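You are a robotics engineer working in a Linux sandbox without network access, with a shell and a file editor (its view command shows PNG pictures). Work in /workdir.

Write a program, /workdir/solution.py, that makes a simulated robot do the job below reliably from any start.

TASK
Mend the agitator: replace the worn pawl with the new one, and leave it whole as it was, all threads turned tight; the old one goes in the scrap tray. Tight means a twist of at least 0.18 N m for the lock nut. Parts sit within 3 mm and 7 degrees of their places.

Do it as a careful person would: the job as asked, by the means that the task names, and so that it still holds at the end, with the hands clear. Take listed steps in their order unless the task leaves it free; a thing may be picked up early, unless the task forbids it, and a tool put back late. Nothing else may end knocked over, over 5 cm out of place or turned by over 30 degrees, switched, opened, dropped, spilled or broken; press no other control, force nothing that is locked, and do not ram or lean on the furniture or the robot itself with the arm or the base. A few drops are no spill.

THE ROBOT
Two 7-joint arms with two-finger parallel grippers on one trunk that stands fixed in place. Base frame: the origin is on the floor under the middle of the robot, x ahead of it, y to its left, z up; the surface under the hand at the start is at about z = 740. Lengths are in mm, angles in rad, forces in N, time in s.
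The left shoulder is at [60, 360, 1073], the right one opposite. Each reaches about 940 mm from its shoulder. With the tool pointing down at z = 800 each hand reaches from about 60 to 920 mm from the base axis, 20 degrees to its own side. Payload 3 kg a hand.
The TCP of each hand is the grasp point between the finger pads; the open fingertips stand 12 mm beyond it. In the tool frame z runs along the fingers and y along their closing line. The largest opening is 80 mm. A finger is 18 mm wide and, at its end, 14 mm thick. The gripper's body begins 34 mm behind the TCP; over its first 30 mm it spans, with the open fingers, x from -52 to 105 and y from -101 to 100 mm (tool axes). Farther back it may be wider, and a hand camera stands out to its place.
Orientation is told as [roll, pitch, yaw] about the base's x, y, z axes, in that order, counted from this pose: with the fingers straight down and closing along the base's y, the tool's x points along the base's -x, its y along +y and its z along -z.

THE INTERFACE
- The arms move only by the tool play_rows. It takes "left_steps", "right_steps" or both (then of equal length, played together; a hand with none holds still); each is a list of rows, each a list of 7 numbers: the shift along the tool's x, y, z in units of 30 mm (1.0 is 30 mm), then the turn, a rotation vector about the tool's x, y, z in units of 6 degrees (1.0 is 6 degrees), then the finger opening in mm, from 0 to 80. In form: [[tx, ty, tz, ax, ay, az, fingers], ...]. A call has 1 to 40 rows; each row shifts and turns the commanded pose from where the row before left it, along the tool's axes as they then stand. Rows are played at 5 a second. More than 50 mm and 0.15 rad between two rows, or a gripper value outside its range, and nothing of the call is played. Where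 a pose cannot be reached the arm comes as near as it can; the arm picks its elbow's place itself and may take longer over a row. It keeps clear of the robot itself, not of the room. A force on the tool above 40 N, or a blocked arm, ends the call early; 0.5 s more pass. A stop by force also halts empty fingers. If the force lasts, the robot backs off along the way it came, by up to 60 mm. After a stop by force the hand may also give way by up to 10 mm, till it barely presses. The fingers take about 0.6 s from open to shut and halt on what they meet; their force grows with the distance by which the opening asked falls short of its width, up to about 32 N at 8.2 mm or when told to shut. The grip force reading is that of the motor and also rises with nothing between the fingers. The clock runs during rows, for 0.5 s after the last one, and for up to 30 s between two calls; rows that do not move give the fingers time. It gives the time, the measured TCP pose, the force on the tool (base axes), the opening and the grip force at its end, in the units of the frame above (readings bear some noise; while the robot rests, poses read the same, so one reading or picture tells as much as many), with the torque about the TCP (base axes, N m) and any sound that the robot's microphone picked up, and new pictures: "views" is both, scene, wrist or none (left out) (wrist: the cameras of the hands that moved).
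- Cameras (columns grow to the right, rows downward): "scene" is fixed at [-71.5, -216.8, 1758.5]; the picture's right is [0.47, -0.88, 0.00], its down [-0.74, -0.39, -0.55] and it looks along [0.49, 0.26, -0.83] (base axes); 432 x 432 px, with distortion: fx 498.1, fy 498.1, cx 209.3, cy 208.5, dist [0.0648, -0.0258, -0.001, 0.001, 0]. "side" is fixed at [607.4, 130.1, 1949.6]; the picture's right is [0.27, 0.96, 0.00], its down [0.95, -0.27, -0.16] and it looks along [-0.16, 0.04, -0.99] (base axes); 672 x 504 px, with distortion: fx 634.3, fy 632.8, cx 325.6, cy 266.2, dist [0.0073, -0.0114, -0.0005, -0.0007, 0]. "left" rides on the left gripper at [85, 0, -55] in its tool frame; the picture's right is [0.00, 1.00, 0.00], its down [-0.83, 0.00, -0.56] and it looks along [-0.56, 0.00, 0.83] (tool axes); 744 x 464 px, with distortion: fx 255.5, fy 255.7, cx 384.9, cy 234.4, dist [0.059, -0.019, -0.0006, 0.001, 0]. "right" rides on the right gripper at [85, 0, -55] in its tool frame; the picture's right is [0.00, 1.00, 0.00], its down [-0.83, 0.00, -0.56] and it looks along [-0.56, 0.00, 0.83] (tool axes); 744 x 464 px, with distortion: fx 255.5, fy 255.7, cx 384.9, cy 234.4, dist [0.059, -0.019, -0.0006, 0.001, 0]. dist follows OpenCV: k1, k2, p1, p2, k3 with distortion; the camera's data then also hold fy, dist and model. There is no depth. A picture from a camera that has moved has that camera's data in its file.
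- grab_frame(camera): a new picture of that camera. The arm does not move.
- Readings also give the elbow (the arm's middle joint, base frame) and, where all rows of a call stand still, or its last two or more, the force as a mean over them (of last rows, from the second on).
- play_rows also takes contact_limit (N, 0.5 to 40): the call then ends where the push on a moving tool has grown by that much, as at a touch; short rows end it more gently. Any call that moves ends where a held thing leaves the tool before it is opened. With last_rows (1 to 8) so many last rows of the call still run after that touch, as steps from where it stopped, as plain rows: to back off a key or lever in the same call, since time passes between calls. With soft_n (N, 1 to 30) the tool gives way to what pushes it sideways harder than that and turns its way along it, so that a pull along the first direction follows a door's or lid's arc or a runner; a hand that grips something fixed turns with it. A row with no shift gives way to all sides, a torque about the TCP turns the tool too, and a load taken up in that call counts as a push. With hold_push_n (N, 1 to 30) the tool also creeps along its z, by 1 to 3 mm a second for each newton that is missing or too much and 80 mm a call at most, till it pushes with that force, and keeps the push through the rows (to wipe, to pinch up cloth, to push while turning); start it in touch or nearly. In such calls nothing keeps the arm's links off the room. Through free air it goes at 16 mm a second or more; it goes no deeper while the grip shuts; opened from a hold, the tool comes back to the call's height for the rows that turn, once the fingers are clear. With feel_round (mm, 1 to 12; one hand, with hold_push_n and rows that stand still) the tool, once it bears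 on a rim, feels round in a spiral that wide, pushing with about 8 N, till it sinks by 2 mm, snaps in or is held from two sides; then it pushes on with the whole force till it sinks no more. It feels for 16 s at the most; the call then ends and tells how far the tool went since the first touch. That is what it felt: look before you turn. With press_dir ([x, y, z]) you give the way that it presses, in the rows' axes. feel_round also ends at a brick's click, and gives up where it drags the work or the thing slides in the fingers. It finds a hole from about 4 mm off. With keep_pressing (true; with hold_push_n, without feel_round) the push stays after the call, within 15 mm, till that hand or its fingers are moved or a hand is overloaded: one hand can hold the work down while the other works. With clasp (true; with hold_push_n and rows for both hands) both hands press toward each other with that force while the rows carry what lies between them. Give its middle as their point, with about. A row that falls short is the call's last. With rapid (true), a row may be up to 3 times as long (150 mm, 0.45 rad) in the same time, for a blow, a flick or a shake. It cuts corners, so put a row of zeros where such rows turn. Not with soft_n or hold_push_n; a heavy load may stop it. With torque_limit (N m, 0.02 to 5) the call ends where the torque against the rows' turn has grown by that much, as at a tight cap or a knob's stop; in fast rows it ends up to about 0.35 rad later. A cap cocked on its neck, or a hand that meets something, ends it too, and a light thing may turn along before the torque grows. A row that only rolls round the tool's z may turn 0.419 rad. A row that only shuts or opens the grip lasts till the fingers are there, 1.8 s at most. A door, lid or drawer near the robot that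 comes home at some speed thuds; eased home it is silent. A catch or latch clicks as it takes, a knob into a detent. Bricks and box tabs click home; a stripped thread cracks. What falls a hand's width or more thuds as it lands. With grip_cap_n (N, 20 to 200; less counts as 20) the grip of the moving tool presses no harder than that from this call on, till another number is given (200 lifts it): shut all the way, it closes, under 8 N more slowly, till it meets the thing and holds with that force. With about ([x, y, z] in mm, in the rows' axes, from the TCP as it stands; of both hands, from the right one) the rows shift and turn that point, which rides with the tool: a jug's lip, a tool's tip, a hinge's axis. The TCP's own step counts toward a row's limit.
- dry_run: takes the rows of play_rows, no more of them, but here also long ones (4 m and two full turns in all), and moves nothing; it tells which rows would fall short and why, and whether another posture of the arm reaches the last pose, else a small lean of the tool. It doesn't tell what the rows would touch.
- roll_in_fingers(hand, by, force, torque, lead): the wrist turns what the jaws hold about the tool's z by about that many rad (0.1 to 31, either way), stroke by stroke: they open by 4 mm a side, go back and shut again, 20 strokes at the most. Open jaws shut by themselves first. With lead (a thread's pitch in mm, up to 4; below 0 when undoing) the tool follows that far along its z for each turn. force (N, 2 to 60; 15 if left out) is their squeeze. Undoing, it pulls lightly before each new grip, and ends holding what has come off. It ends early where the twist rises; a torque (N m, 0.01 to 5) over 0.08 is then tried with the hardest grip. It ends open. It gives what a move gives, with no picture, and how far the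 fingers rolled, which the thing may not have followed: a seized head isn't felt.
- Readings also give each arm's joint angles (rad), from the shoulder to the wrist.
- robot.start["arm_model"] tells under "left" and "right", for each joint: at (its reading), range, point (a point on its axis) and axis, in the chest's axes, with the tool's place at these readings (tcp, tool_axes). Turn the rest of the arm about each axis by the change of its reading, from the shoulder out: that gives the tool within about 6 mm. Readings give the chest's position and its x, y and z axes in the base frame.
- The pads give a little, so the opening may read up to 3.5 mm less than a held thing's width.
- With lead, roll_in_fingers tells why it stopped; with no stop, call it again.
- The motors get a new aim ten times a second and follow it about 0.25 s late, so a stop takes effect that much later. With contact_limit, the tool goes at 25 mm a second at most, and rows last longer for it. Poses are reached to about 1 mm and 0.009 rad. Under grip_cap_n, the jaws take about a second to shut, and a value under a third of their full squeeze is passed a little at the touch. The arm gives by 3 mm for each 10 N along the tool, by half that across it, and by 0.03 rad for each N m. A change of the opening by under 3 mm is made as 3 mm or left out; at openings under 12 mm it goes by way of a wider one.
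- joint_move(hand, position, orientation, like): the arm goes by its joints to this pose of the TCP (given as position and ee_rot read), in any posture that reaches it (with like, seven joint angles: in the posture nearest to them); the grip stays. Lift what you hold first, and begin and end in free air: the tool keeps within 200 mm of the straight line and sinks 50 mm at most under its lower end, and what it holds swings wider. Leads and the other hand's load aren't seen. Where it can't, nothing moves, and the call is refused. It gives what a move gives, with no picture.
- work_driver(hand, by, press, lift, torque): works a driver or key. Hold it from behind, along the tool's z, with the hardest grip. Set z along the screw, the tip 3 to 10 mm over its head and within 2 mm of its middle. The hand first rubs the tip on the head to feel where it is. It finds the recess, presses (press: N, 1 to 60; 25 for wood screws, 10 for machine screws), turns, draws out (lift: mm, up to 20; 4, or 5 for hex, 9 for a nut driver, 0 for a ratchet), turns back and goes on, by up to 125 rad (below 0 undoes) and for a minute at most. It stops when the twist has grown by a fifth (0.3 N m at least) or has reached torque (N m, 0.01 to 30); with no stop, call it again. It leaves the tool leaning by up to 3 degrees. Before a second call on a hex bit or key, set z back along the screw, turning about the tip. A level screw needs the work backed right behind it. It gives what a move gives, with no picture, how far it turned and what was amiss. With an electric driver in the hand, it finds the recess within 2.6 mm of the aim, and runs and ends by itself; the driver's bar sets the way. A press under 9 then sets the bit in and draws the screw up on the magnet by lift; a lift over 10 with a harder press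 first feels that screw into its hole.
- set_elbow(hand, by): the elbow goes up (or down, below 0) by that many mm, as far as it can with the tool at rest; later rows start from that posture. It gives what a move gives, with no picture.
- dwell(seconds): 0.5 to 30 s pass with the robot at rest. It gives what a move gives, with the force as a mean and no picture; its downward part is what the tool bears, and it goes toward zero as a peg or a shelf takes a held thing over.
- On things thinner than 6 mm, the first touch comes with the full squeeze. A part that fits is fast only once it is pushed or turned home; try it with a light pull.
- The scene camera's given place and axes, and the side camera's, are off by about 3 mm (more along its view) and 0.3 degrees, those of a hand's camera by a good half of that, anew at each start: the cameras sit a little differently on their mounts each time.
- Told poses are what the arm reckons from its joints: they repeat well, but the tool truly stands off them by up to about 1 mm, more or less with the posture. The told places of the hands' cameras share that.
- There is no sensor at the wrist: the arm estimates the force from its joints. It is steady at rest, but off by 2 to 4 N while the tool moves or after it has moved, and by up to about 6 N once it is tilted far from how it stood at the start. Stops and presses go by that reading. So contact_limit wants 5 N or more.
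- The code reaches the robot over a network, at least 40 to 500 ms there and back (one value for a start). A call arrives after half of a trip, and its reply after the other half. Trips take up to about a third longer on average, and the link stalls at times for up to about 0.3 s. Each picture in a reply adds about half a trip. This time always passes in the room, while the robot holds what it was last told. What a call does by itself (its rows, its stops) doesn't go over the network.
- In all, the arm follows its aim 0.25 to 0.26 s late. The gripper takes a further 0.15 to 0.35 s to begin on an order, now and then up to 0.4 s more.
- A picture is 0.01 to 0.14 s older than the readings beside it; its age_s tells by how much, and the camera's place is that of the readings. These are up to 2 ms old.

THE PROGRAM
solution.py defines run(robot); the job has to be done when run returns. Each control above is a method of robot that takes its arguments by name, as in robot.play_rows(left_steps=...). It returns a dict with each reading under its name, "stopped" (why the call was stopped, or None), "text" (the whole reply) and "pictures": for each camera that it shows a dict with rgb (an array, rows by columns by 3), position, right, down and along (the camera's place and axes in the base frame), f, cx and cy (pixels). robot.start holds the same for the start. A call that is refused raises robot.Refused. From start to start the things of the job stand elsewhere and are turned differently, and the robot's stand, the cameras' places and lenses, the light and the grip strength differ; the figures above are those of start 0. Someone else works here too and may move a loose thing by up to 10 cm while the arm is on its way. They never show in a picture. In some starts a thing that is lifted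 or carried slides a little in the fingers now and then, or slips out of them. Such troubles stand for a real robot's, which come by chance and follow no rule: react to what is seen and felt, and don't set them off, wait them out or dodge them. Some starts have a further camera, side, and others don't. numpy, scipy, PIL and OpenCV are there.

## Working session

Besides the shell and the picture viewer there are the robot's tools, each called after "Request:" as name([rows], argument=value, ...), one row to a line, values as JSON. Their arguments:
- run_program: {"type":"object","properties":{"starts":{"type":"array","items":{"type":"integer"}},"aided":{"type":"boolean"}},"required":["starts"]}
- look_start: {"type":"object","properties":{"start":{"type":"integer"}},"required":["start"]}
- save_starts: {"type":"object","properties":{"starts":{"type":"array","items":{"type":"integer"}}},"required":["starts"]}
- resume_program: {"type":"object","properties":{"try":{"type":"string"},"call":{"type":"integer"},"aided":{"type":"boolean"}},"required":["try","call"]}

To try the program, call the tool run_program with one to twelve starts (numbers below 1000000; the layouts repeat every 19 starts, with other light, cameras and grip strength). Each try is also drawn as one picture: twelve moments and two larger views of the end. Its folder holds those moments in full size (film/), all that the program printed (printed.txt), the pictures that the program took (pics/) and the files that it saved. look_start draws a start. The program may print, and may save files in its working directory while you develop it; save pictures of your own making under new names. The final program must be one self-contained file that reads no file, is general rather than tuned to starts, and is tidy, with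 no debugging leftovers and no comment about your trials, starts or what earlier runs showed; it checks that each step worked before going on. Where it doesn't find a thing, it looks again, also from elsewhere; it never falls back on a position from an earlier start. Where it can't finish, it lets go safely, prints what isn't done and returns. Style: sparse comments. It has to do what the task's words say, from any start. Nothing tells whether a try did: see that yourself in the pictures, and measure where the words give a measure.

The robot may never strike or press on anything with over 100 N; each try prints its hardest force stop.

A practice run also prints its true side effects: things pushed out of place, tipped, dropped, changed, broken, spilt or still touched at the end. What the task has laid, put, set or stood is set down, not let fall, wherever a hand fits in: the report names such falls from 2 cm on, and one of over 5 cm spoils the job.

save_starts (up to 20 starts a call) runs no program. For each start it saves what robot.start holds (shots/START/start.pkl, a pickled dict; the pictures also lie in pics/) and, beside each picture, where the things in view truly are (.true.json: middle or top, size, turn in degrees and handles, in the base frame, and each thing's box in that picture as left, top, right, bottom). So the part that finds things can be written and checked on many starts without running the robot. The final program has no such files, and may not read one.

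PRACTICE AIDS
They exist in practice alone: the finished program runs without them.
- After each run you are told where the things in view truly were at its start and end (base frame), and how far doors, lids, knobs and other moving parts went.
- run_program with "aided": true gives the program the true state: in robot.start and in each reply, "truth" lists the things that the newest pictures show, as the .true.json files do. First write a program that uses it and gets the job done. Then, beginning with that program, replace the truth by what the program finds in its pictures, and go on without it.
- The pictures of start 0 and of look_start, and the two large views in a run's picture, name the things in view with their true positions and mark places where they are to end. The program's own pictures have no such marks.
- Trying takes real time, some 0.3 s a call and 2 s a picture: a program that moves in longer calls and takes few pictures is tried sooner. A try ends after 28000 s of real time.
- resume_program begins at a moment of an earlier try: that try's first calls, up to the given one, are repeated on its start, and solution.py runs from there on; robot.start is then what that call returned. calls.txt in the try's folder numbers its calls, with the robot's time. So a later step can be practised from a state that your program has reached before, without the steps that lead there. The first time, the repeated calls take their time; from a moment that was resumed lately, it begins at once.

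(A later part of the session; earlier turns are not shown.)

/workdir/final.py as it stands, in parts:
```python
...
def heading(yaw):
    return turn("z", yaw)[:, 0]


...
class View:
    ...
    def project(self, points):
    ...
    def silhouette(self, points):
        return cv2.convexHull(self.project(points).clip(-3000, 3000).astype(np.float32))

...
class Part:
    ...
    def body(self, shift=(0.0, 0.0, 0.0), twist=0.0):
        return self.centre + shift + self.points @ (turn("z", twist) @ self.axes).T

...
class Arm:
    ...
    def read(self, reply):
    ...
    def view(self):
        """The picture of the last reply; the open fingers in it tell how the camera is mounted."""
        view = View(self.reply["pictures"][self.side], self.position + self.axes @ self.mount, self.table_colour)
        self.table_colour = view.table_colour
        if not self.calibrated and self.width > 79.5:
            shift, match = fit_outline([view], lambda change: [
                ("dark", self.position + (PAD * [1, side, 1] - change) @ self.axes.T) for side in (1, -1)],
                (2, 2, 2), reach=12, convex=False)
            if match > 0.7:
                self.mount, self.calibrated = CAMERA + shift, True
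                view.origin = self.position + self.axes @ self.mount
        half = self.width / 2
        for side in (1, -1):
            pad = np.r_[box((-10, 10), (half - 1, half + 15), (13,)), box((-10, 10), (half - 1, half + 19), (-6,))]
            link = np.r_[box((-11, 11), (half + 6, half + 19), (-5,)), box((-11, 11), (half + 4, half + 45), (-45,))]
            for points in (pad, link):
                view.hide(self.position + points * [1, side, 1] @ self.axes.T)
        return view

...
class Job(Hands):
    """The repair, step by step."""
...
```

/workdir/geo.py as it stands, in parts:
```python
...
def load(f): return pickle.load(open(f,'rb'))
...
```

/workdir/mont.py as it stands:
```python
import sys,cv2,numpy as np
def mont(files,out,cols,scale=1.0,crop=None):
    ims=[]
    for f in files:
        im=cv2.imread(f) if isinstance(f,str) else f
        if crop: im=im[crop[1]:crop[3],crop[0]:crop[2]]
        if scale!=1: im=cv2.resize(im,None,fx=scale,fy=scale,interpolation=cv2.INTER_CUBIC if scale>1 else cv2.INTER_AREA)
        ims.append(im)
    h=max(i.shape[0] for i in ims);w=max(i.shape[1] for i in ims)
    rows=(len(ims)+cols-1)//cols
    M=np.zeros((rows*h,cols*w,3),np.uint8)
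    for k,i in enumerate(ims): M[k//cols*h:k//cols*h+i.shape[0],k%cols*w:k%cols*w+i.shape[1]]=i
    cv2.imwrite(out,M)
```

```bash
cd /workdir; cat > ov.py <<'E'
import pickle,os,glob,sys
exec(open('/workdir/final.py').read())
from mont import mont
np.set_printoptions(precision=2,suppress=True,linewidth=200)
class FakeArm(Arm):
    def __init__(s,d):
        s.side=d['side']; s.position=d['p']; s.axes=d['R']; s.width=d['w']; s.mount=d['mount']; s.table_colour=d['table']; s.calibrated=True; s.load=None
        pic=dict(d['pic']); pic['rgb']=cv2.imdecode(pic['png'],1); s.reply={'pictures':{s.side:pic}}
def V(run,n):
    d=pickle.load(open(glob.glob(f'/workdir/runs/{run}*')[0]+f'/{n:03d}.pkl','rb')); a=FakeArm(d); v=a.view(); v.d=d; v.arm=a; v.rgb=a.reply['pictures'][a.side]['rgb']; return v
class R0: start=pickle.load(open('/workdir/shots/0/start.pkl','rb'))
def job(v):
    j=Job(R0); j.room.axis=v.d['axis']
    for p in j.room.parts: p.place,p.centre,p.yaw,p.rest=v.d['parts'][p.name]
    return j
def draw(v,bodies,half=60,s=3,c=None,gamma=.7):
    im=v.rgb[:,:,::-1].copy(); im=(255*(im/255)**gamma).astype(np.uint8)
    im=cv2.resize(im,None,fx=s,fy=s,interpolation=cv2.INTER_CUBIC)
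    for b in bodies: cv2.polylines(im,[(((v.silhouette(b)+.5)*s-.5)*8).round().astype(np.int32)],True,(255,0,255),1,cv2.LINE_AA,3)
    u,w=(v.project(np.concatenate(bodies).mean(0) if c is None else c)*s).astype(int); im=cv2.copyMakeBorder(im,half*s,half*s,half*s,half*s,0)
    return im[w:w+2*half*s,u:u+2*half*s]
def sheet(run,ns,out='v/a.png',cols=3,scale=.6):
    ims=[]
    for n in ns:
        im=V(run,n).rgb[:,:,::-1].copy(); cv2.putText(im,str(n),(6,26),0,.9,(0,255,255),2); ims.append(im)
    mont(ims,out,cols,scale)
E
python - <<'E'
from ov import *
ims=[]
for n in (19,20,29,30,31,27,28,24):
    v=V('017',n); j=job(v); t=v.d['truth']; k='worn pawl' if n<21 else 'new pawl'; j.new.centre=np.array(t[k][0])+[0,0,.5]; j.new.yaw=t[k][1]
    ims.append(draw(v,[j.new.body()],55))
mont(ims,'v/a.png',4)
E
grep -n "" runs/017_start4/log.txt | sed -n '/pic 28/,$p' | cut -c1-260 | head -40
```

```text
218:    pic 28 
219:* measure True pics [27, 28] match 0.69 new pawl table [511.9 -30.2 747.8] yaw -178 ERR [ 1.9 -0.2 -0.2] 1 (0.0cpu)
220:* inspect True right yaw 2 lean -35 new pawl table [511.9 -30.2 747.8] yaw -178 ERR [ 1.9 -0.2 -0.2] 1 (0.2cpu)
221:  #145 404s r play [509.5 -29.6 769.2] y2 l-35 w38.2 F[ 1.7 -0.3 -0.7] q[ 1.5  0.9 -0.9  2.4 -0.4 -0.3  1.4]  
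222:  #146 404s r play [509.4 -30.  772.8] y2 l-35 w38.2 F[ 1.1 -1.2 -1.3] q[ 1.5  0.9 -0.9  2.4 -0.4 -0.3  1.4]  
223:  #147 405s r play [509.3 -29.8 769.6] y2 l-35 w38.2 F[ 0.3 -0.8 -0.6] q[ 1.5  0.9 -0.9  2.4 -0.4 -0.3  1.4]  
224:  #148 406s r play [509.5 -30.4 762. ] y2 l-35 w38.2 F[ 1.6 -0.1  0.3] q[ 1.5  0.9 -0.8  2.3 -0.4 -0.3  1.4] {'contact_limit': 6} 
225:  #149 408s r play [509.8 -30.8 761.2] y2 l-35 w21.2 F[ 0.7  0.  -0.1] q[ 1.5  0.9 -0.8  2.3 -0.4 -0.3  1.4]  
226:* close_on True [ 6.   0.  12.2] (0.0cpu)
227:  #151 411s r play [ 581.5  208.9 1034. ] y0 l-35 w21.2 F[ 1.1  0.  -1.5] q[ 1.3  0.6 -0.5  1.5 -0.3  0.7  1.1]  
228:  #152 413s r play [581.2 209.2 894.3] y1 l-35 w21.2 F[ 1.   0.7 -0.5] q[ 1.3  0.8 -0.5  1.6 -0.3  0.5  1.2]  
229:  #153 414s r play [581.2 209.2 894.8] y1 l-35 w21.2 F[ 0.6 -0.1 -0.5] q[ 1.3  0.8 -0.5  1.6 -0.3  0.5  1.2] {'views': 'wrist'} 
230:      truth new pawl [582.0, 209.0, 882.0] 179.0 0
231:    pic 29 inhand err [ 0.7 -0.2 -1.3] tilt 0
232:  #154 414s r play [581.4 209.1 886.3] y1 l-35 w21.2 F[ 1.6 -0.3 -0.9] q[ 1.3  0.8 -0.5  1.6 -0.3  0.5  1.2]  
233:  #155 416s r play [582.8 209.4 874. ] y1 l-35 w21.2 F[ 4.7  2.4 -1.2] q[ 1.3  0.9 -0.5  1.5 -0.3  0.5  1.2] {'contact_limit': 6} stopped in row 7 (right hand): the force on the tool changed by as much as was asked; the commanded pose now lies on the row's
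234:  #156 418s r play [582.7 209.3 871.7] y1 l-35 w21.2 F[ 4.6  2.3 -1.8] q[ 1.3  0.9 -0.5  1.6 -0.3  0.4  1.2] {'contact_limit': 6} stopped in row 3 (right hand): the force on the tool changed by as much as was asked; the commanded pose now lies on the row's
235:* insert DONE ['new pawl'] t=417.7 (0.1cpu)
236:  #157 420s r play [582.7 209.3 871.5] y1 l-35 w38.2 F[ 1.5 -0.1  0. ] q[ 1.3  0.9 -0.5  1.6 -0.3  0.4  1.2]  
237:  #158 420s r play [579.  209.  900.3] y0 l-35 w38.2 F[ 1.3 -1.  -0.4] q[ 1.3  0.8 -0.5  1.6 -0.3  0.5  1.2]  
238:  #159 421s r play [579.5 208.8 900.6] y1 l-35 w38.2 F[ 1.4 -0.9 -0.6] q[ 1.3  0.8 -0.5  1.6 -0.3  0.5  1.2] {'views': 'wrist'} 
239:      truth new pawl [584.0, 210.0, 858.0] 180.0 0
240:    pic 30 
241:  #160 423s r play [ 559.5  209.3 1007.2] y1 l-35 w38.2 F[ 1.5 -1.6 -0.5] q[ 1.4  0.6 -0.5  1.6 -0.3  0.7  1.2]  
242:  #161 424s r play [ 559.7  209.2 1007.1] y1 l-35 w38.2 F[ 1.5 -1.7 -0.1] q[ 1.3  0.6 -0.5  1.6 -0.3  0.7  1.2] {'views': 'wrist'} 
243:    pic 31 
244:* measure True pics [31, 30] match 0.70 new pawl seat [582.8 209.5 855.1] yaw -179 ERR [-1.2 -0.5 -2.9] 1 (0.0cpu)
245:!! fit_new Failed the new pawl does not sit in its pocket
246:  #162 426s l play [ 380.2  520.  1150.3] y-0 l-0 w57.1 F[1.  0.  0.5] q[-0.4 -0.6 -0.   2.5 -0.   1.3 -0.5]  
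247:  #163 427s r play [ 559.7  209.1 1007.1] y1 l-35 w50.2 F[ 1.1 -0.8  0. ] q[ 1.3  0.6 -0.5  1.6 -0.3  0.7  1.2]  
248:  #164 428s r play [ 559.8  208.8 1099.8] y0 l-34 w50.2 F[ 0.8  0.2 -0.2] q[ 1.3  0.5 -0.5  1.5 -0.3  0.8  1.1]  
249:  #165 432s r join [ 379.9 -520.1 1149.6] y-0 l-0 w50.2 F[-0.6 -0.6  0.6] q[-0.4 -0.6 -0.   2.5 -0.   1.3 -0.5]  
250:* withdraw DONE [] t=431.8 (0.0cpu)
```

View /workdir/v/a.png

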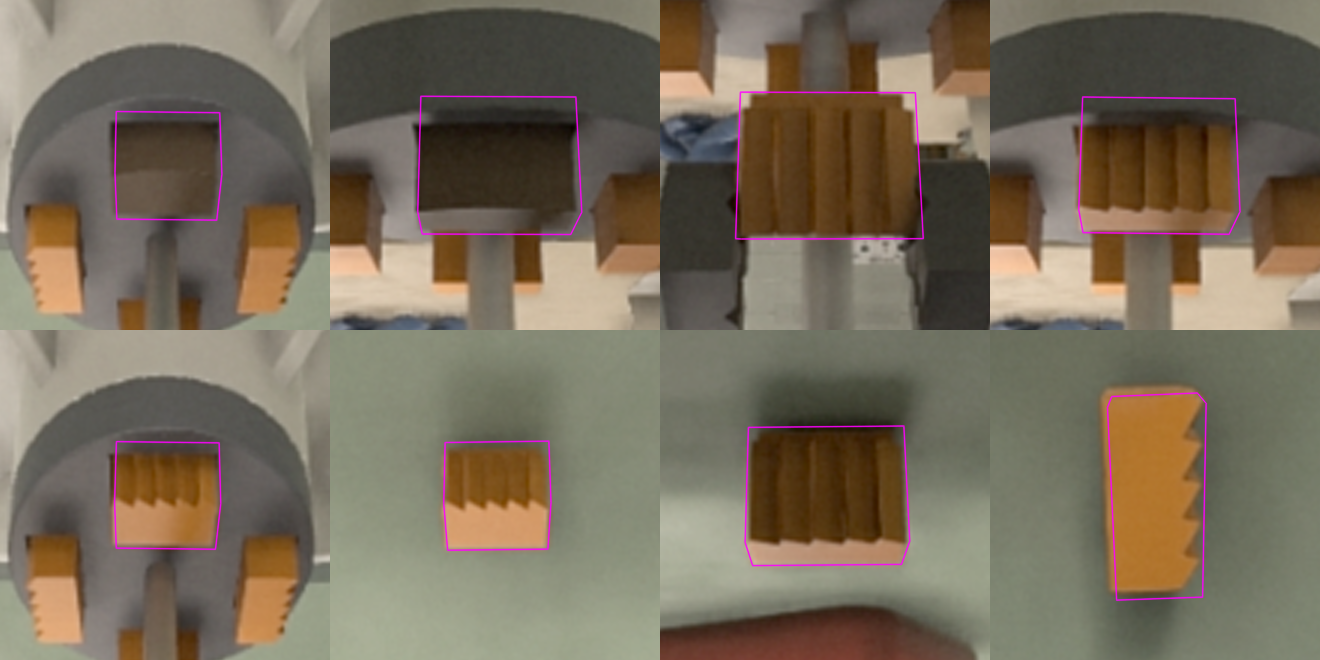

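```bash
cd /workdir; python - <<'E'
from ov import *
def ch(v,X):
    u,w=v.project(np.array(X,float)).round().astype(int); c=(v.rgb[w-1:w+2,u-1:u+2].reshape(-1,3).mean(0)+2)/v.table_colour; s=c.sum()
    return np.array([(c[0]-c[1])/s,(c[2]-c[1])/s,s/3/np.median((v.rgb/v.table_colour).mean(2)[v.table])])
for n in (18,19,20,30,31,27,28,24,25):
    v=V('017',n); t=v.d['truth']; k='worn pawl' if n<21 else 'new pawl'; c=np.array(t[k][0]); h=heading(t[k][1])
    print(n,k,'top',ch(v,c+[0,0,9]-h),'face',ch(v,c+5*h+[0,0,3]),'carrier',ch(v,[595,230,855]) if n<21 or n>29 else '')
E
python - <<'E'
from ov import *
sheet('017',[8,11,14,17,18,21,22,23,26],cols=3,scale=.6)
E
```

```text
18 worn pawl top [ 0.11 -0.01  0.62] face [ 0.1  -0.01  0.64] carrier [0.04 0.06 0.61]
19 worn pawl top [ 0.1  -0.02  0.46] face [ 0.13 -0.05  0.33] carrier [0.05 0.05 0.46]
20 worn pawl top [0.06 0.03 0.57] face [ 0.12 -0.09  0.19] carrier [0.05 0.04 0.43]
30 new pawl top [ 0.16 -0.04  0.83] face [ 0.29 -0.21  0.3 ] carrier [0.06 0.04 0.43]
31 new pawl top [ 0.21 -0.1   0.88] face [ 0.32 -0.23  0.41] carrier [0.05 0.05 0.46]
27 new pawl top [ 0.19 -0.08  1.17] face [ 0.29 -0.22  0.45] carrier 
28 new pawl top [ 0.15 -0.03  1.49] face [ 0.3  -0.22  0.34] carrier 
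24 new pawl top [ 0.28 -0.2   0.88] face [ 0.16 -0.1   0.65] carrier 
25 new pawl top [ 0.25 -0.16  1.05] face [ 0.24 -0.15  0.93] carrier 
```

View /workdir/v/a.png

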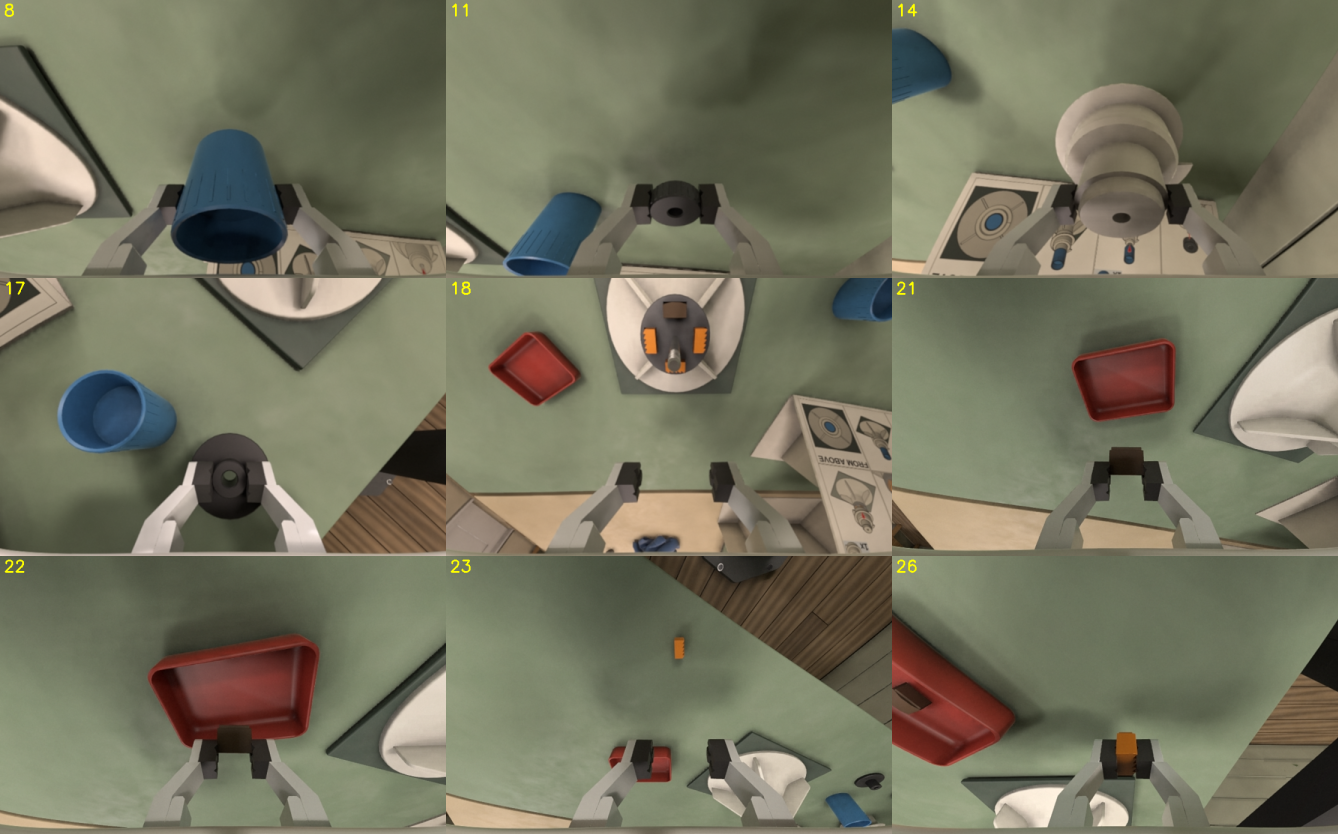

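```bash
cd /workdir && ls && wc -l src/*.py && cat src/a_head.py src/b_view.py src/c_part.py
```

```text
__pycache__
aided.py
aided2.py
arm0.py
body.py
build.sh
col.py
dbg0.py
dev.py
ease.py
final.py
geo.py
layouts.py
lib0.py
mont.py
old
ov.py
pad.pkl
padcal.py
pics
runs
shots
solution.py
src
start0
t.py
v
vt.py
vt2.py
vt3.py
vw.py
   98 src/a_head.py
  179 src/b_view.py
  138 src/c_part.py
   64 src/d_kin.py
  188 src/e_arm.py
  200 src/f_hands.py
  398 src/g_job.py
 1265 total
"""Replace the worn pawl of a washing machine agitator.

Cap, lock nut, auger and retainer are taken off and parked, the pawls are swapped and
the stack is built up again. Lengths are in mm and angles in degrees, in the base frame.
"""
import copy
from dataclasses import dataclass

import cv2
import numpy as np
from scipy import ndimage
from scipy.spatial.transform import Rotation

UP = np.array([0.0, 0.0, 1.0])
TOOL_DOWN = np.diag([-1.0, 1.0, -1.0])
CAMERA = np.array([85.0, 0.0, -55.0])
# The outline of an open finger's pad as the hand's camera sees it, in the tool frame.
PAD = np.array([[9.1, 48.6, 9.1], [9.1, 38.5, 9.0], [-0.5, 41.5, 13.5], [-0.3, 41.5, 11.9], [-3.3, 40.0, 12.0],
                [-7.3, 40.0, 10.2], [-7.6, 40.0, 5.9], [-8.0, 41.5, 3.9], [-11.2, 41.5, 2.8], [-9.3, 40.4, -5.2],
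                [-9.6, 48.7, -5.2], [7.1, 48.5, -5.2], [9.1, 49.0, -5.7], [9.1, 49.5, 7.4]])

TABLE = 740.0
TRAY_FLOOR = TABLE + 4
SHAFT_TOP = TABLE + 213
TALLEST = TABLE + 270
HIGH = TABLE + 360
PAWL_CIRCLE = 26.0


class Failed(Exception):
    """A step could not be done."""


class Dropped(Failed):
    """A held part has left the fingers."""


def turn(axis, degrees):
    return Rotation.from_euler(axis, degrees, degrees=True).as_matrix()


def hand_pose(yaw=0.0, lean=0.0):
    """Tool axes; a positive lean lifts the camera's side, a negative one lowers it."""
    return turn("z", yaw) @ turn("y", lean) @ TOOL_DOWN


def yaw_of(axes):
    return float(np.degrees(np.arctan2(-axes[0, 1], axes[1, 1])))


def lean_of(axes):
    return float(np.degrees(np.arctan2(axes[2, 0], -axes[2, 2])))


def heading(yaw):
    return turn("z", yaw)[:, 0]


def wrap(degrees, period=360.0):
    return (degrees + period / 2) % period - period / 2


def at(point, z):
    return np.array([point[0], point[1], z], float)


def norm(vector):
    return float(np.linalg.norm(vector))


def apart(a, b):
    """Distance as seen from above."""
    return norm(np.subtract(a[:2], b[:2]))


def angle_between(a, b):
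    return float(np.degrees(Rotation.from_matrix(a.T @ b).magnitude()))


def rings(*profile, count=32):
    """Points of a round body, from pairs of radius and height."""
    angles = np.linspace(0, 2 * np.pi, count, endpoint=False)
    return np.concatenate([np.c_[r * np.cos(angles), r * np.sin(angles), np.full(count, z)] for r, z in profile])


def box(xs, ys, zs):
    return np.array([[x, y, z] for x in xs for y in ys for z in zs], float)


def hand_points(opening):
    """Points on the fingers, palm, camera and wrist, in the tool frame."""
    half, across = opening / 2, np.linspace(-101, 101, 9)
    return np.concatenate([
        box((-9, 9), (-half - 14, -half, half, half + 14), (12, -5)), box((-10, 10), (-half - 28, half + 28), (-20,)),
        box((-19, 19), across, (-34,)), box((-30, 30), across, (-64, -100)), box((-52,), (-18, 18), (-44, -80)),
        box((78, 93), (-20, 20), (-49,)), box((50, 110), (-20, 20), (-72,)),
        rings((52, -105), (52, -160), (55, -230), count=8)])


class View:
    """A picture with its camera. Colours are taken relative to the table top."""

    def __init__(self, picture, origin=None, table_colour=None):
        self.origin = np.array(picture["position"] if origin is None else origin, float)
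        self.axes = np.array([picture["right"], picture["down"], picture["along"]], float)
        self.focal = np.array([picture["f"], picture.get("fy", picture["f"])], float)
        self.middle = np.array([picture["cx"], picture["cy"]], float)
        self.distortion = np.array(picture.get("dist", np.zeros(5)), float)
        rgb = cv2.GaussianBlur(picture["rgb"].astype(np.float32), (0, 0), 0.8) + 2
        self.hidden = np.zeros(rgb.shape[:2], np.uint8)
        self.table_colour = self.usual_colour(rgb) if table_colour is None else table_colour
        rgb /= self.table_colour
        total = rgb.sum(axis=2)
        red, blue = (rgb[..., 0] - rgb[..., 1]) / total, (rgb[..., 2] - rgb[..., 1]) / total
        tint = cv2.GaussianBlur(red, (0, 0), 1.0), cv2.GaussianBlur(blue, (0, 0), 1.0)
        self.table = (np.abs(tint[0]) < 0.03) & (np.abs(tint[1]) < 0.03) & (tint[0] + tint[1] < 0.035)
        shade = np.log(np.median(total[self.table] if self.table.any() else total) / total)
        grey = np.minimum((tint[0] + tint[1]) / 0.08, 2.0 - np.abs(tint[0] - tint[1]) / 0.05).clip(0, 1)
        self.paints = {
            "blue": np.minimum((blue - red) / 0.27, blue / 0.15).clip(0, 1.2),
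            "orange": np.minimum(red / 0.2, -blue / 0.14).clip(0, 1.2),
            "red": (np.minimum(red, red + blue) / 0.35).clip(0, 1.2),
            "brown": np.minimum((red - blue) / 0.13, (0.27 - red) / 0.07).clip(0, 1),
            "black": grey * (0.6 + 3 * shade).clip(0, 1),
            "white": grey * (1.4 - 3 * shade).clip(0, 1),
            "dark": shade,
            "light": -shade,
        }

    def usual_colour(self, rgb):
        grid = np.stack(np.meshgrid(np.arange(300.0, 850, 10), np.arange(-400.0, 600, 10), TABLE), -1)
        pixels = self.project(grid.reshape(-1, 3))
        column, row = pixels[self.shows(pixels)].round().astype(int).T
        colours = rgb[row, column]
        return np.median(colours / colours.sum(axis=1, keepdims=True), axis=0)

    def project(self, points):
        local = (np.asarray(points, float) - self.origin) @ self.axes.T
        depth = np.maximum(local[..., 2], 1.0)
        x, y = local[..., 0] / depth, local[..., 1] / depth
        k1, k2, p1, p2, k3 = self.distortion
        r = np.minimum(x * x + y * y, 3.5)
        gain = 1 + r * (k1 + r * (k2 + r * k3))
        cross = 2 * np.clip(x * y, -2, 2)
        bent = [x * gain + p1 * cross + p2 * (r + 2 * np.minimum(x * x, r)),
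                y * gain + p2 * cross + p1 * (r + 2 * np.minimum(y * y, r))]
        return np.stack(bent, axis=-1) * self.focal + self.middle

    def on_level(self, pixel, z):
        """Where the ray through a pixel meets a level plane; None if it never does."""
        flat = ((np.asarray(pixel, float) - self.middle) / self.focal).reshape(1, 1, 2)
        ray = np.r_[cv2.undistortPoints(flat, np.eye(3), self.distortion).ravel(), 1.0] @ self.axes
        if ray[2] > -0.05 or self.origin[2] <= z:
            return None
        return self.origin + ray * (z - self.origin[2]) / ray[2]

    def shows(self, pixels, border=2):
        height, width = self.hidden.shape
        column, row = np.moveaxis(pixels, -1, 0)
        inside = (column >= border) & (column < width - 1 - border) & (row >= border) & (row < height - 1 - border)
        return inside & (self.hidden[np.where(inside, row, 0).astype(int), np.where(inside, column, 0).astype(int)] == 0)

    def silhouette(self, points):
        return cv2.convexHull(self.project(points).clip(-3000, 3000).astype(np.float32))

    def hide(self, points):
        cv2.fillConvexPoly(self.hidden, self.silhouette(points).round().astype(np.int32), 1)

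    def sample(self, paint, pixels):
        return ndimage.map_coordinates(self.paints[paint], [pixels[..., 1], pixels[..., 0]], order=1, mode="nearest")

    def blobs(self, paint):
        """Convex outlines of the solid patches of a paint."""
        mask = ((self.paints[paint] > 0.45) & (self.hidden == 0)).astype(np.uint8)
        if paint in ("black", "white", "brown"):
            mask = cv2.morphologyEx(mask, cv2.MORPH_OPEN, np.ones((3, 3), np.uint8))
        hulls = []
        for contour in cv2.findContours(mask, cv2.RETR_LIST, cv2.CHAIN_APPROX_SIMPLE)[0]:
            area = -cv2.contourArea(contour, oriented=True)
            corners = (contour + [[-0.5, -0.5], [0.5, -0.5], [0.5, 0.5], [-0.5, 0.5]]).astype(np.float32)
            hull = cv2.convexHull(corners.reshape(-1, 1, 2))
            if area > max(12, 0.5 * cv2.contourArea(hull)):
                hulls.append(hull)
        return hulls

    def table_around(self, outline):
        """The share of table top in the surroundings of an outline."""
        blend, normals = outline_samples(outline.reshape(-1, 2), True)
        pixels = blend @ outline.reshape(-1, 2) + 6 * normals
        column, row = pixels[self.shows(pixels)].astype(int).T
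        return self.table[row, column].sum() / len(pixels)


def centroid(outline):
    moments = cv2.moments(outline)
    return np.array([moments["m10"], moments["m01"]]) / max(moments["m00"], 1e-9)


def overlap(a, b):
    common = cv2.intersectConvexConvex(a, b)[0]
    return common / max(cv2.contourArea(a) + cv2.contourArea(b) - common, 1e-9)


def outline_samples(pixels, convex):
    """Weights that blend the pixels into samples along their outline, and outward normals."""
    ring = np.arange(len(pixels))
    if convex:
        ring = cv2.convexHull(pixels.astype(np.float32), returnPoints=False).ravel()
    if cv2.contourArea(pixels[ring].astype(np.float32), oriented=True) < 0:
        ring = ring[::-1]
    edges = pixels[np.roll(ring, -1)] - pixels[ring]
    lengths = np.linalg.norm(edges, axis=1) + 1e-9
    ends = np.cumsum(lengths)
    count = int(np.clip(ends[-1] / 1.5, 24, 160))
    along = (np.arange(count) + 0.5) * ends[-1] / count
    edge = np.searchsorted(ends, along)
    share = (ends[edge] - along) / lengths[edge]
    blend = np.zeros((count, len(pixels)))
    blend[np.arange(count), ring[edge]] = share
    blend[np.arange(count), np.roll(ring, -1)[edge]] += 1 - share
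    return blend, edges[edge, ::-1] * [1, -1] / lengths[edge, None]


def fit_outline(views, model, doubt, reach=8.0, convex=True):
    """Fit a model's outline to the edges in the views.

    model maps small changes of pose to pairs of paint and points; doubt is the expected size of
    each change. Gives the changes and the share of the visible outline that lies on an edge, in
    the view where that is least.
    """
    doubt = np.array(doubt, float)
    change = np.zeros(len(doubt))
    for span in (reach, 0.6 * reach, 2.5, 2.0):
        steps = np.arange(-span - 2, span + 2.1, 0.5)
        bodies = model(change)
        nudged = [model(change + step) for step in 0.01 * np.eye(len(doubt))]
        gaps, slopes, owners, visible = [], [], [], np.zeros(len(views))
        for number, view in enumerate(views):
            for i, (paint, points) in enumerate(bodies):
                blend, normals = outline_samples(view.project(points).clip(-3000, 3000), convex)
                pixels = view.project(blend @ points)
                profile = view.sample(paint, pixels[:, None] + steps[:, None] * normals[:, None])
                drop = profile[:, :-6] - profile[:, 6:]
                peak = 1 + (drop * (1 - 0.3 * (steps[3:-3] / span) ** 2))[:, 1:-1].argmax(axis=1)
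                before, top, after = (drop[np.arange(len(peak)), peak + k] for k in (-1, 0, 1))
                gap = steps[3 + peak] + (0.25 * (after - before) / np.maximum(2 * top - before - after, 1e-6)).clip(-0.5, 0.5)
                slope = np.stack([((view.project(blend @ other[i][1]) - pixels) * normals).sum(axis=1) / 0.01
                                  for other in nudged], axis=1)
                shown = view.shows(pixels + 3 * normals) & view.shows(pixels - 3 * normals)
                used = shown & (top > 0.15)
                visible[number] += shown.sum()
                gaps.append(gap[used])
                slopes.append(slope[used])
                owners += [number] * used.sum()
        gaps, slopes = np.concatenate(gaps), np.concatenate(slopes)
        step, rest = np.zeros(len(doubt)), gaps
        for scale in np.geomspace(span, 0.35 * span, 6):
            weighted = slopes.T * 0.2 / (1 + (rest / scale) ** 2) ** 2
            step = np.linalg.solve(weighted @ slopes + np.diag(doubt ** -2), weighted @ gaps - change / doubt ** 2)
            rest = gaps - slopes @ step
        change = change + step
    hits = np.bincount(np.array(owners, int), np.abs(rest) < 1.5, len(views))
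    return change, float((hits / np.maximum(visible, 12)).min())


def best_shift(views, bodies, radius):
    """The level shift that lays the bodies' outlines best on edges, by trying them all."""
    steps = np.linspace(-radius, radius, 19)
    shifts = box(steps, steps, (0,))
    score = -1e-3 * np.linalg.norm(shifts, axis=1) / radius
    for view in views:
        for paint, points in bodies:
            blend, normals = outline_samples(view.project(points).clip(-3000, 3000), True)
            pixels = view.project(shifts[:, None] + blend @ points)
            drop = view.sample(paint, pixels - 3 * normals) - view.sample(paint, pixels + 3 * normals)
            score += (drop.clip(-0.5, 0.5) * view.shows(pixels)).mean(axis=1)
    return shifts[score.argmax()]


class Part:
    """A loose thing: its shape about its middle and where it is.

    place is "seat", "table", "hand", "tray" or "lost"; doubt is how far off the centre may be.
    """

    def __init__(self, name, paint, points, seat=None, grip_width=None, place="seat"):
        self.name, self.paint, self.points, self.place = name, paint, points, place
        self.seat = None if seat is None else TABLE + seat
        self.grip_width = grip_width
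        self.round_body = len(points) > 30
        self.centre, self.yaw, self.rest = None, 0.0, np.eye(3)
        self.doubt = np.inf
        self.facing_known = False

    @property
    def axes(self):
        return turn("z", self.yaw) @ self.rest

    @property
    def half_height(self):
        return float(-(self.points @ self.rest.T)[:, 2].min())

    @property
    def top(self):
        return at(self.centre, self.body()[:, 2].max())

    @property
    def radius(self):
        return float(np.linalg.norm((self.points @ self.rest.T)[:, :2], axis=1).max())

    def body(self, shift=(0.0, 0.0, 0.0), twist=0.0):
        return self.centre + shift + self.points @ (turn("z", twist) @ self.axes).T

    def sightings(self, view, level=TABLE):
        """Poses in which the part would explain a patch of the picture: (match, centre, yaw, rest)."""
        found = []
        for outline in view.blobs(self.paint):
            if level == TABLE and view.table_around(outline) < 0.35:
                continue
            for rest in [np.eye(3)]:
                points = self.points @ rest.T
                height = level - points[:, 2].min()
                middle = view.on_level(centroid(outline), height)
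                if middle is None:
                    continue
                if not 0.3 < cv2.contourArea(view.silhouette(middle + points)) / cv2.contourArea(outline) < 3:
                    continue
                trials = []
                for yaw in [self.yaw] if self.round_body and abs(rest[2, 2]) > 0.99 else range(0, 360, 10):
                    turned = points @ turn("z", yaw).T
                    seen = view.on_level(centroid(view.silhouette(middle + turned)), height)
                    if seen is not None:
                        centre = 2 * middle - seen
                        trials.append((overlap(outline, view.silhouette(centre + turned)), centre, yaw, rest))
                found += sorted(trials, key=lambda trial: -trial[0])[:1]
        return sorted((trial for trial in found if trial[0] > 0.72), key=lambda trial: -trial[0])

    def track(self, view):
        """Take the part's place from a picture, where that knows better."""
        for _, centre, yaw, rest in self.sightings(view):
            body = centre + self.points @ (turn("z", yaw) @ rest).T
            distance = norm(centre - view.origin)
            if not view.shows(view.project(body), 6).all() or distance > 800:
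                continue
            doubt = 0.02 * distance + 0.15 * self.radius
            moved = 0.0 if self.place == "lost" else apart(centre, self.centre)
            if moved > 160:
                continue
            if self.place == "lost" or doubt < self.doubt or moved > doubt + self.doubt:
                self.centre, self.yaw, self.rest, self.doubt = centre, yaw, rest, doubt
                self.place, self.facing_known = "table", False
            return True
        return False


class Room:
    """The free table top and what stands in the hands' way."""

    CELL = 10.0
    CORNER = np.array([0.0, -900.0])
    AGITATOR = ((112, TABLE + 60), (75, TABLE + 100), (40, TABLE + 128), (20, SHAFT_TOP))

    def __init__(self, parts):
        self.parts = parts
        self.axis = None
        index = np.stack(np.meshgrid(np.arange(130), np.arange(200), indexing="ij"), axis=-1)
        self.cells = np.dstack([self.CORNER + self.CELL * index, np.full(index.shape[:2], TABLE)])
        self.bare = np.zeros(index.shape[:2], bool)
        self.explained = np.zeros_like(self.bare)
        self.from_edge = self.from_tall = None

    def distances(self, point):
        return np.linalg.norm(self.cells[..., :2] - point[:2], axis=-1)

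    def standing(self, skip=()):
        return [part for part in self.parts if part.place in ("seat", "table") and part.centre is not None and part not in skip]

    def mark(self, view):
        """Note the bare table that a picture shows; what is never seen bare counts as tall."""
        pixels = view.project(self.cells)
        shown = view.shows(pixels)
        column, row = pixels[shown].round().astype(int).T
        self.bare[shown] |= view.table[row, column]
        for centre, radius in [(self.axis, 150)] + [(part.centre, part.radius) for part in self.standing()]:
            self.explained |= self.distances(centre) < radius + 25
        clear = ndimage.binary_opening(self.bare | self.explained, iterations=2)
        clear = ndimage.binary_closing(clear, iterations=2)
        self.from_edge = self.CELL * ndimage.distance_transform_edt(clear)
        near_edge = np.percentile(np.nonzero(clear)[0], 1) + 3
        clear[:int(near_edge)] = True
        self.from_tall = self.CELL * (ndimage.distance_transform_edt(clear) - ndimage.distance_transform_edt(~clear))

    def lookup(self, grid, points):
        index = (points[..., :2] - self.CORNER) / self.CELL
        return ndimage.map_coordinates(grid, np.moveaxis(index, -1, 0), order=1, mode="nearest")

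    def clearance(self, points, skip=(), agitator=True):
        """The least gap between the points and the things on the table."""
        columns = [(part.centre, part.radius, part.top[2]) for part in self.standing(skip)
                   if agitator or part.place != "seat"]
        columns += [(self.axis, radius, top) for radius, top in self.AGITATOR if agitator]
        gaps = [np.maximum(self.lookup(self.from_tall, points), points[:, 2] - TALLEST)]
        gaps += [np.maximum(np.linalg.norm(points[:, :2] - centre[:2], axis=1) - radius, points[:, 2] - top)
                 for centre, radius, top in columns]
        return float(np.min(gaps))

    def free_spots(self, part, near):
        """Spots with room for the part, the roomy ones close to a point first."""
        edge = self.from_edge - part.radius
        gap = np.min([self.distances(self.axis) - 150] + [self.distances(other.centre) - other.radius
                                                           for other in self.standing([part])], axis=0) - part.radius
        cost = 0.35 * self.distances(near) - np.minimum(gap, 100) - np.minimum(edge, 100)
        cost[(edge < 35) | (gap < 30) | (self.distances(self.axis) > 520)] = np.inf
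        cost, cells = cost[::3, ::3].ravel(), self.cells[::3, ::3].reshape(-1, 3)
        return [cells[i] for i in np.argsort(cost) if np.isfinite(cost[i])]
```

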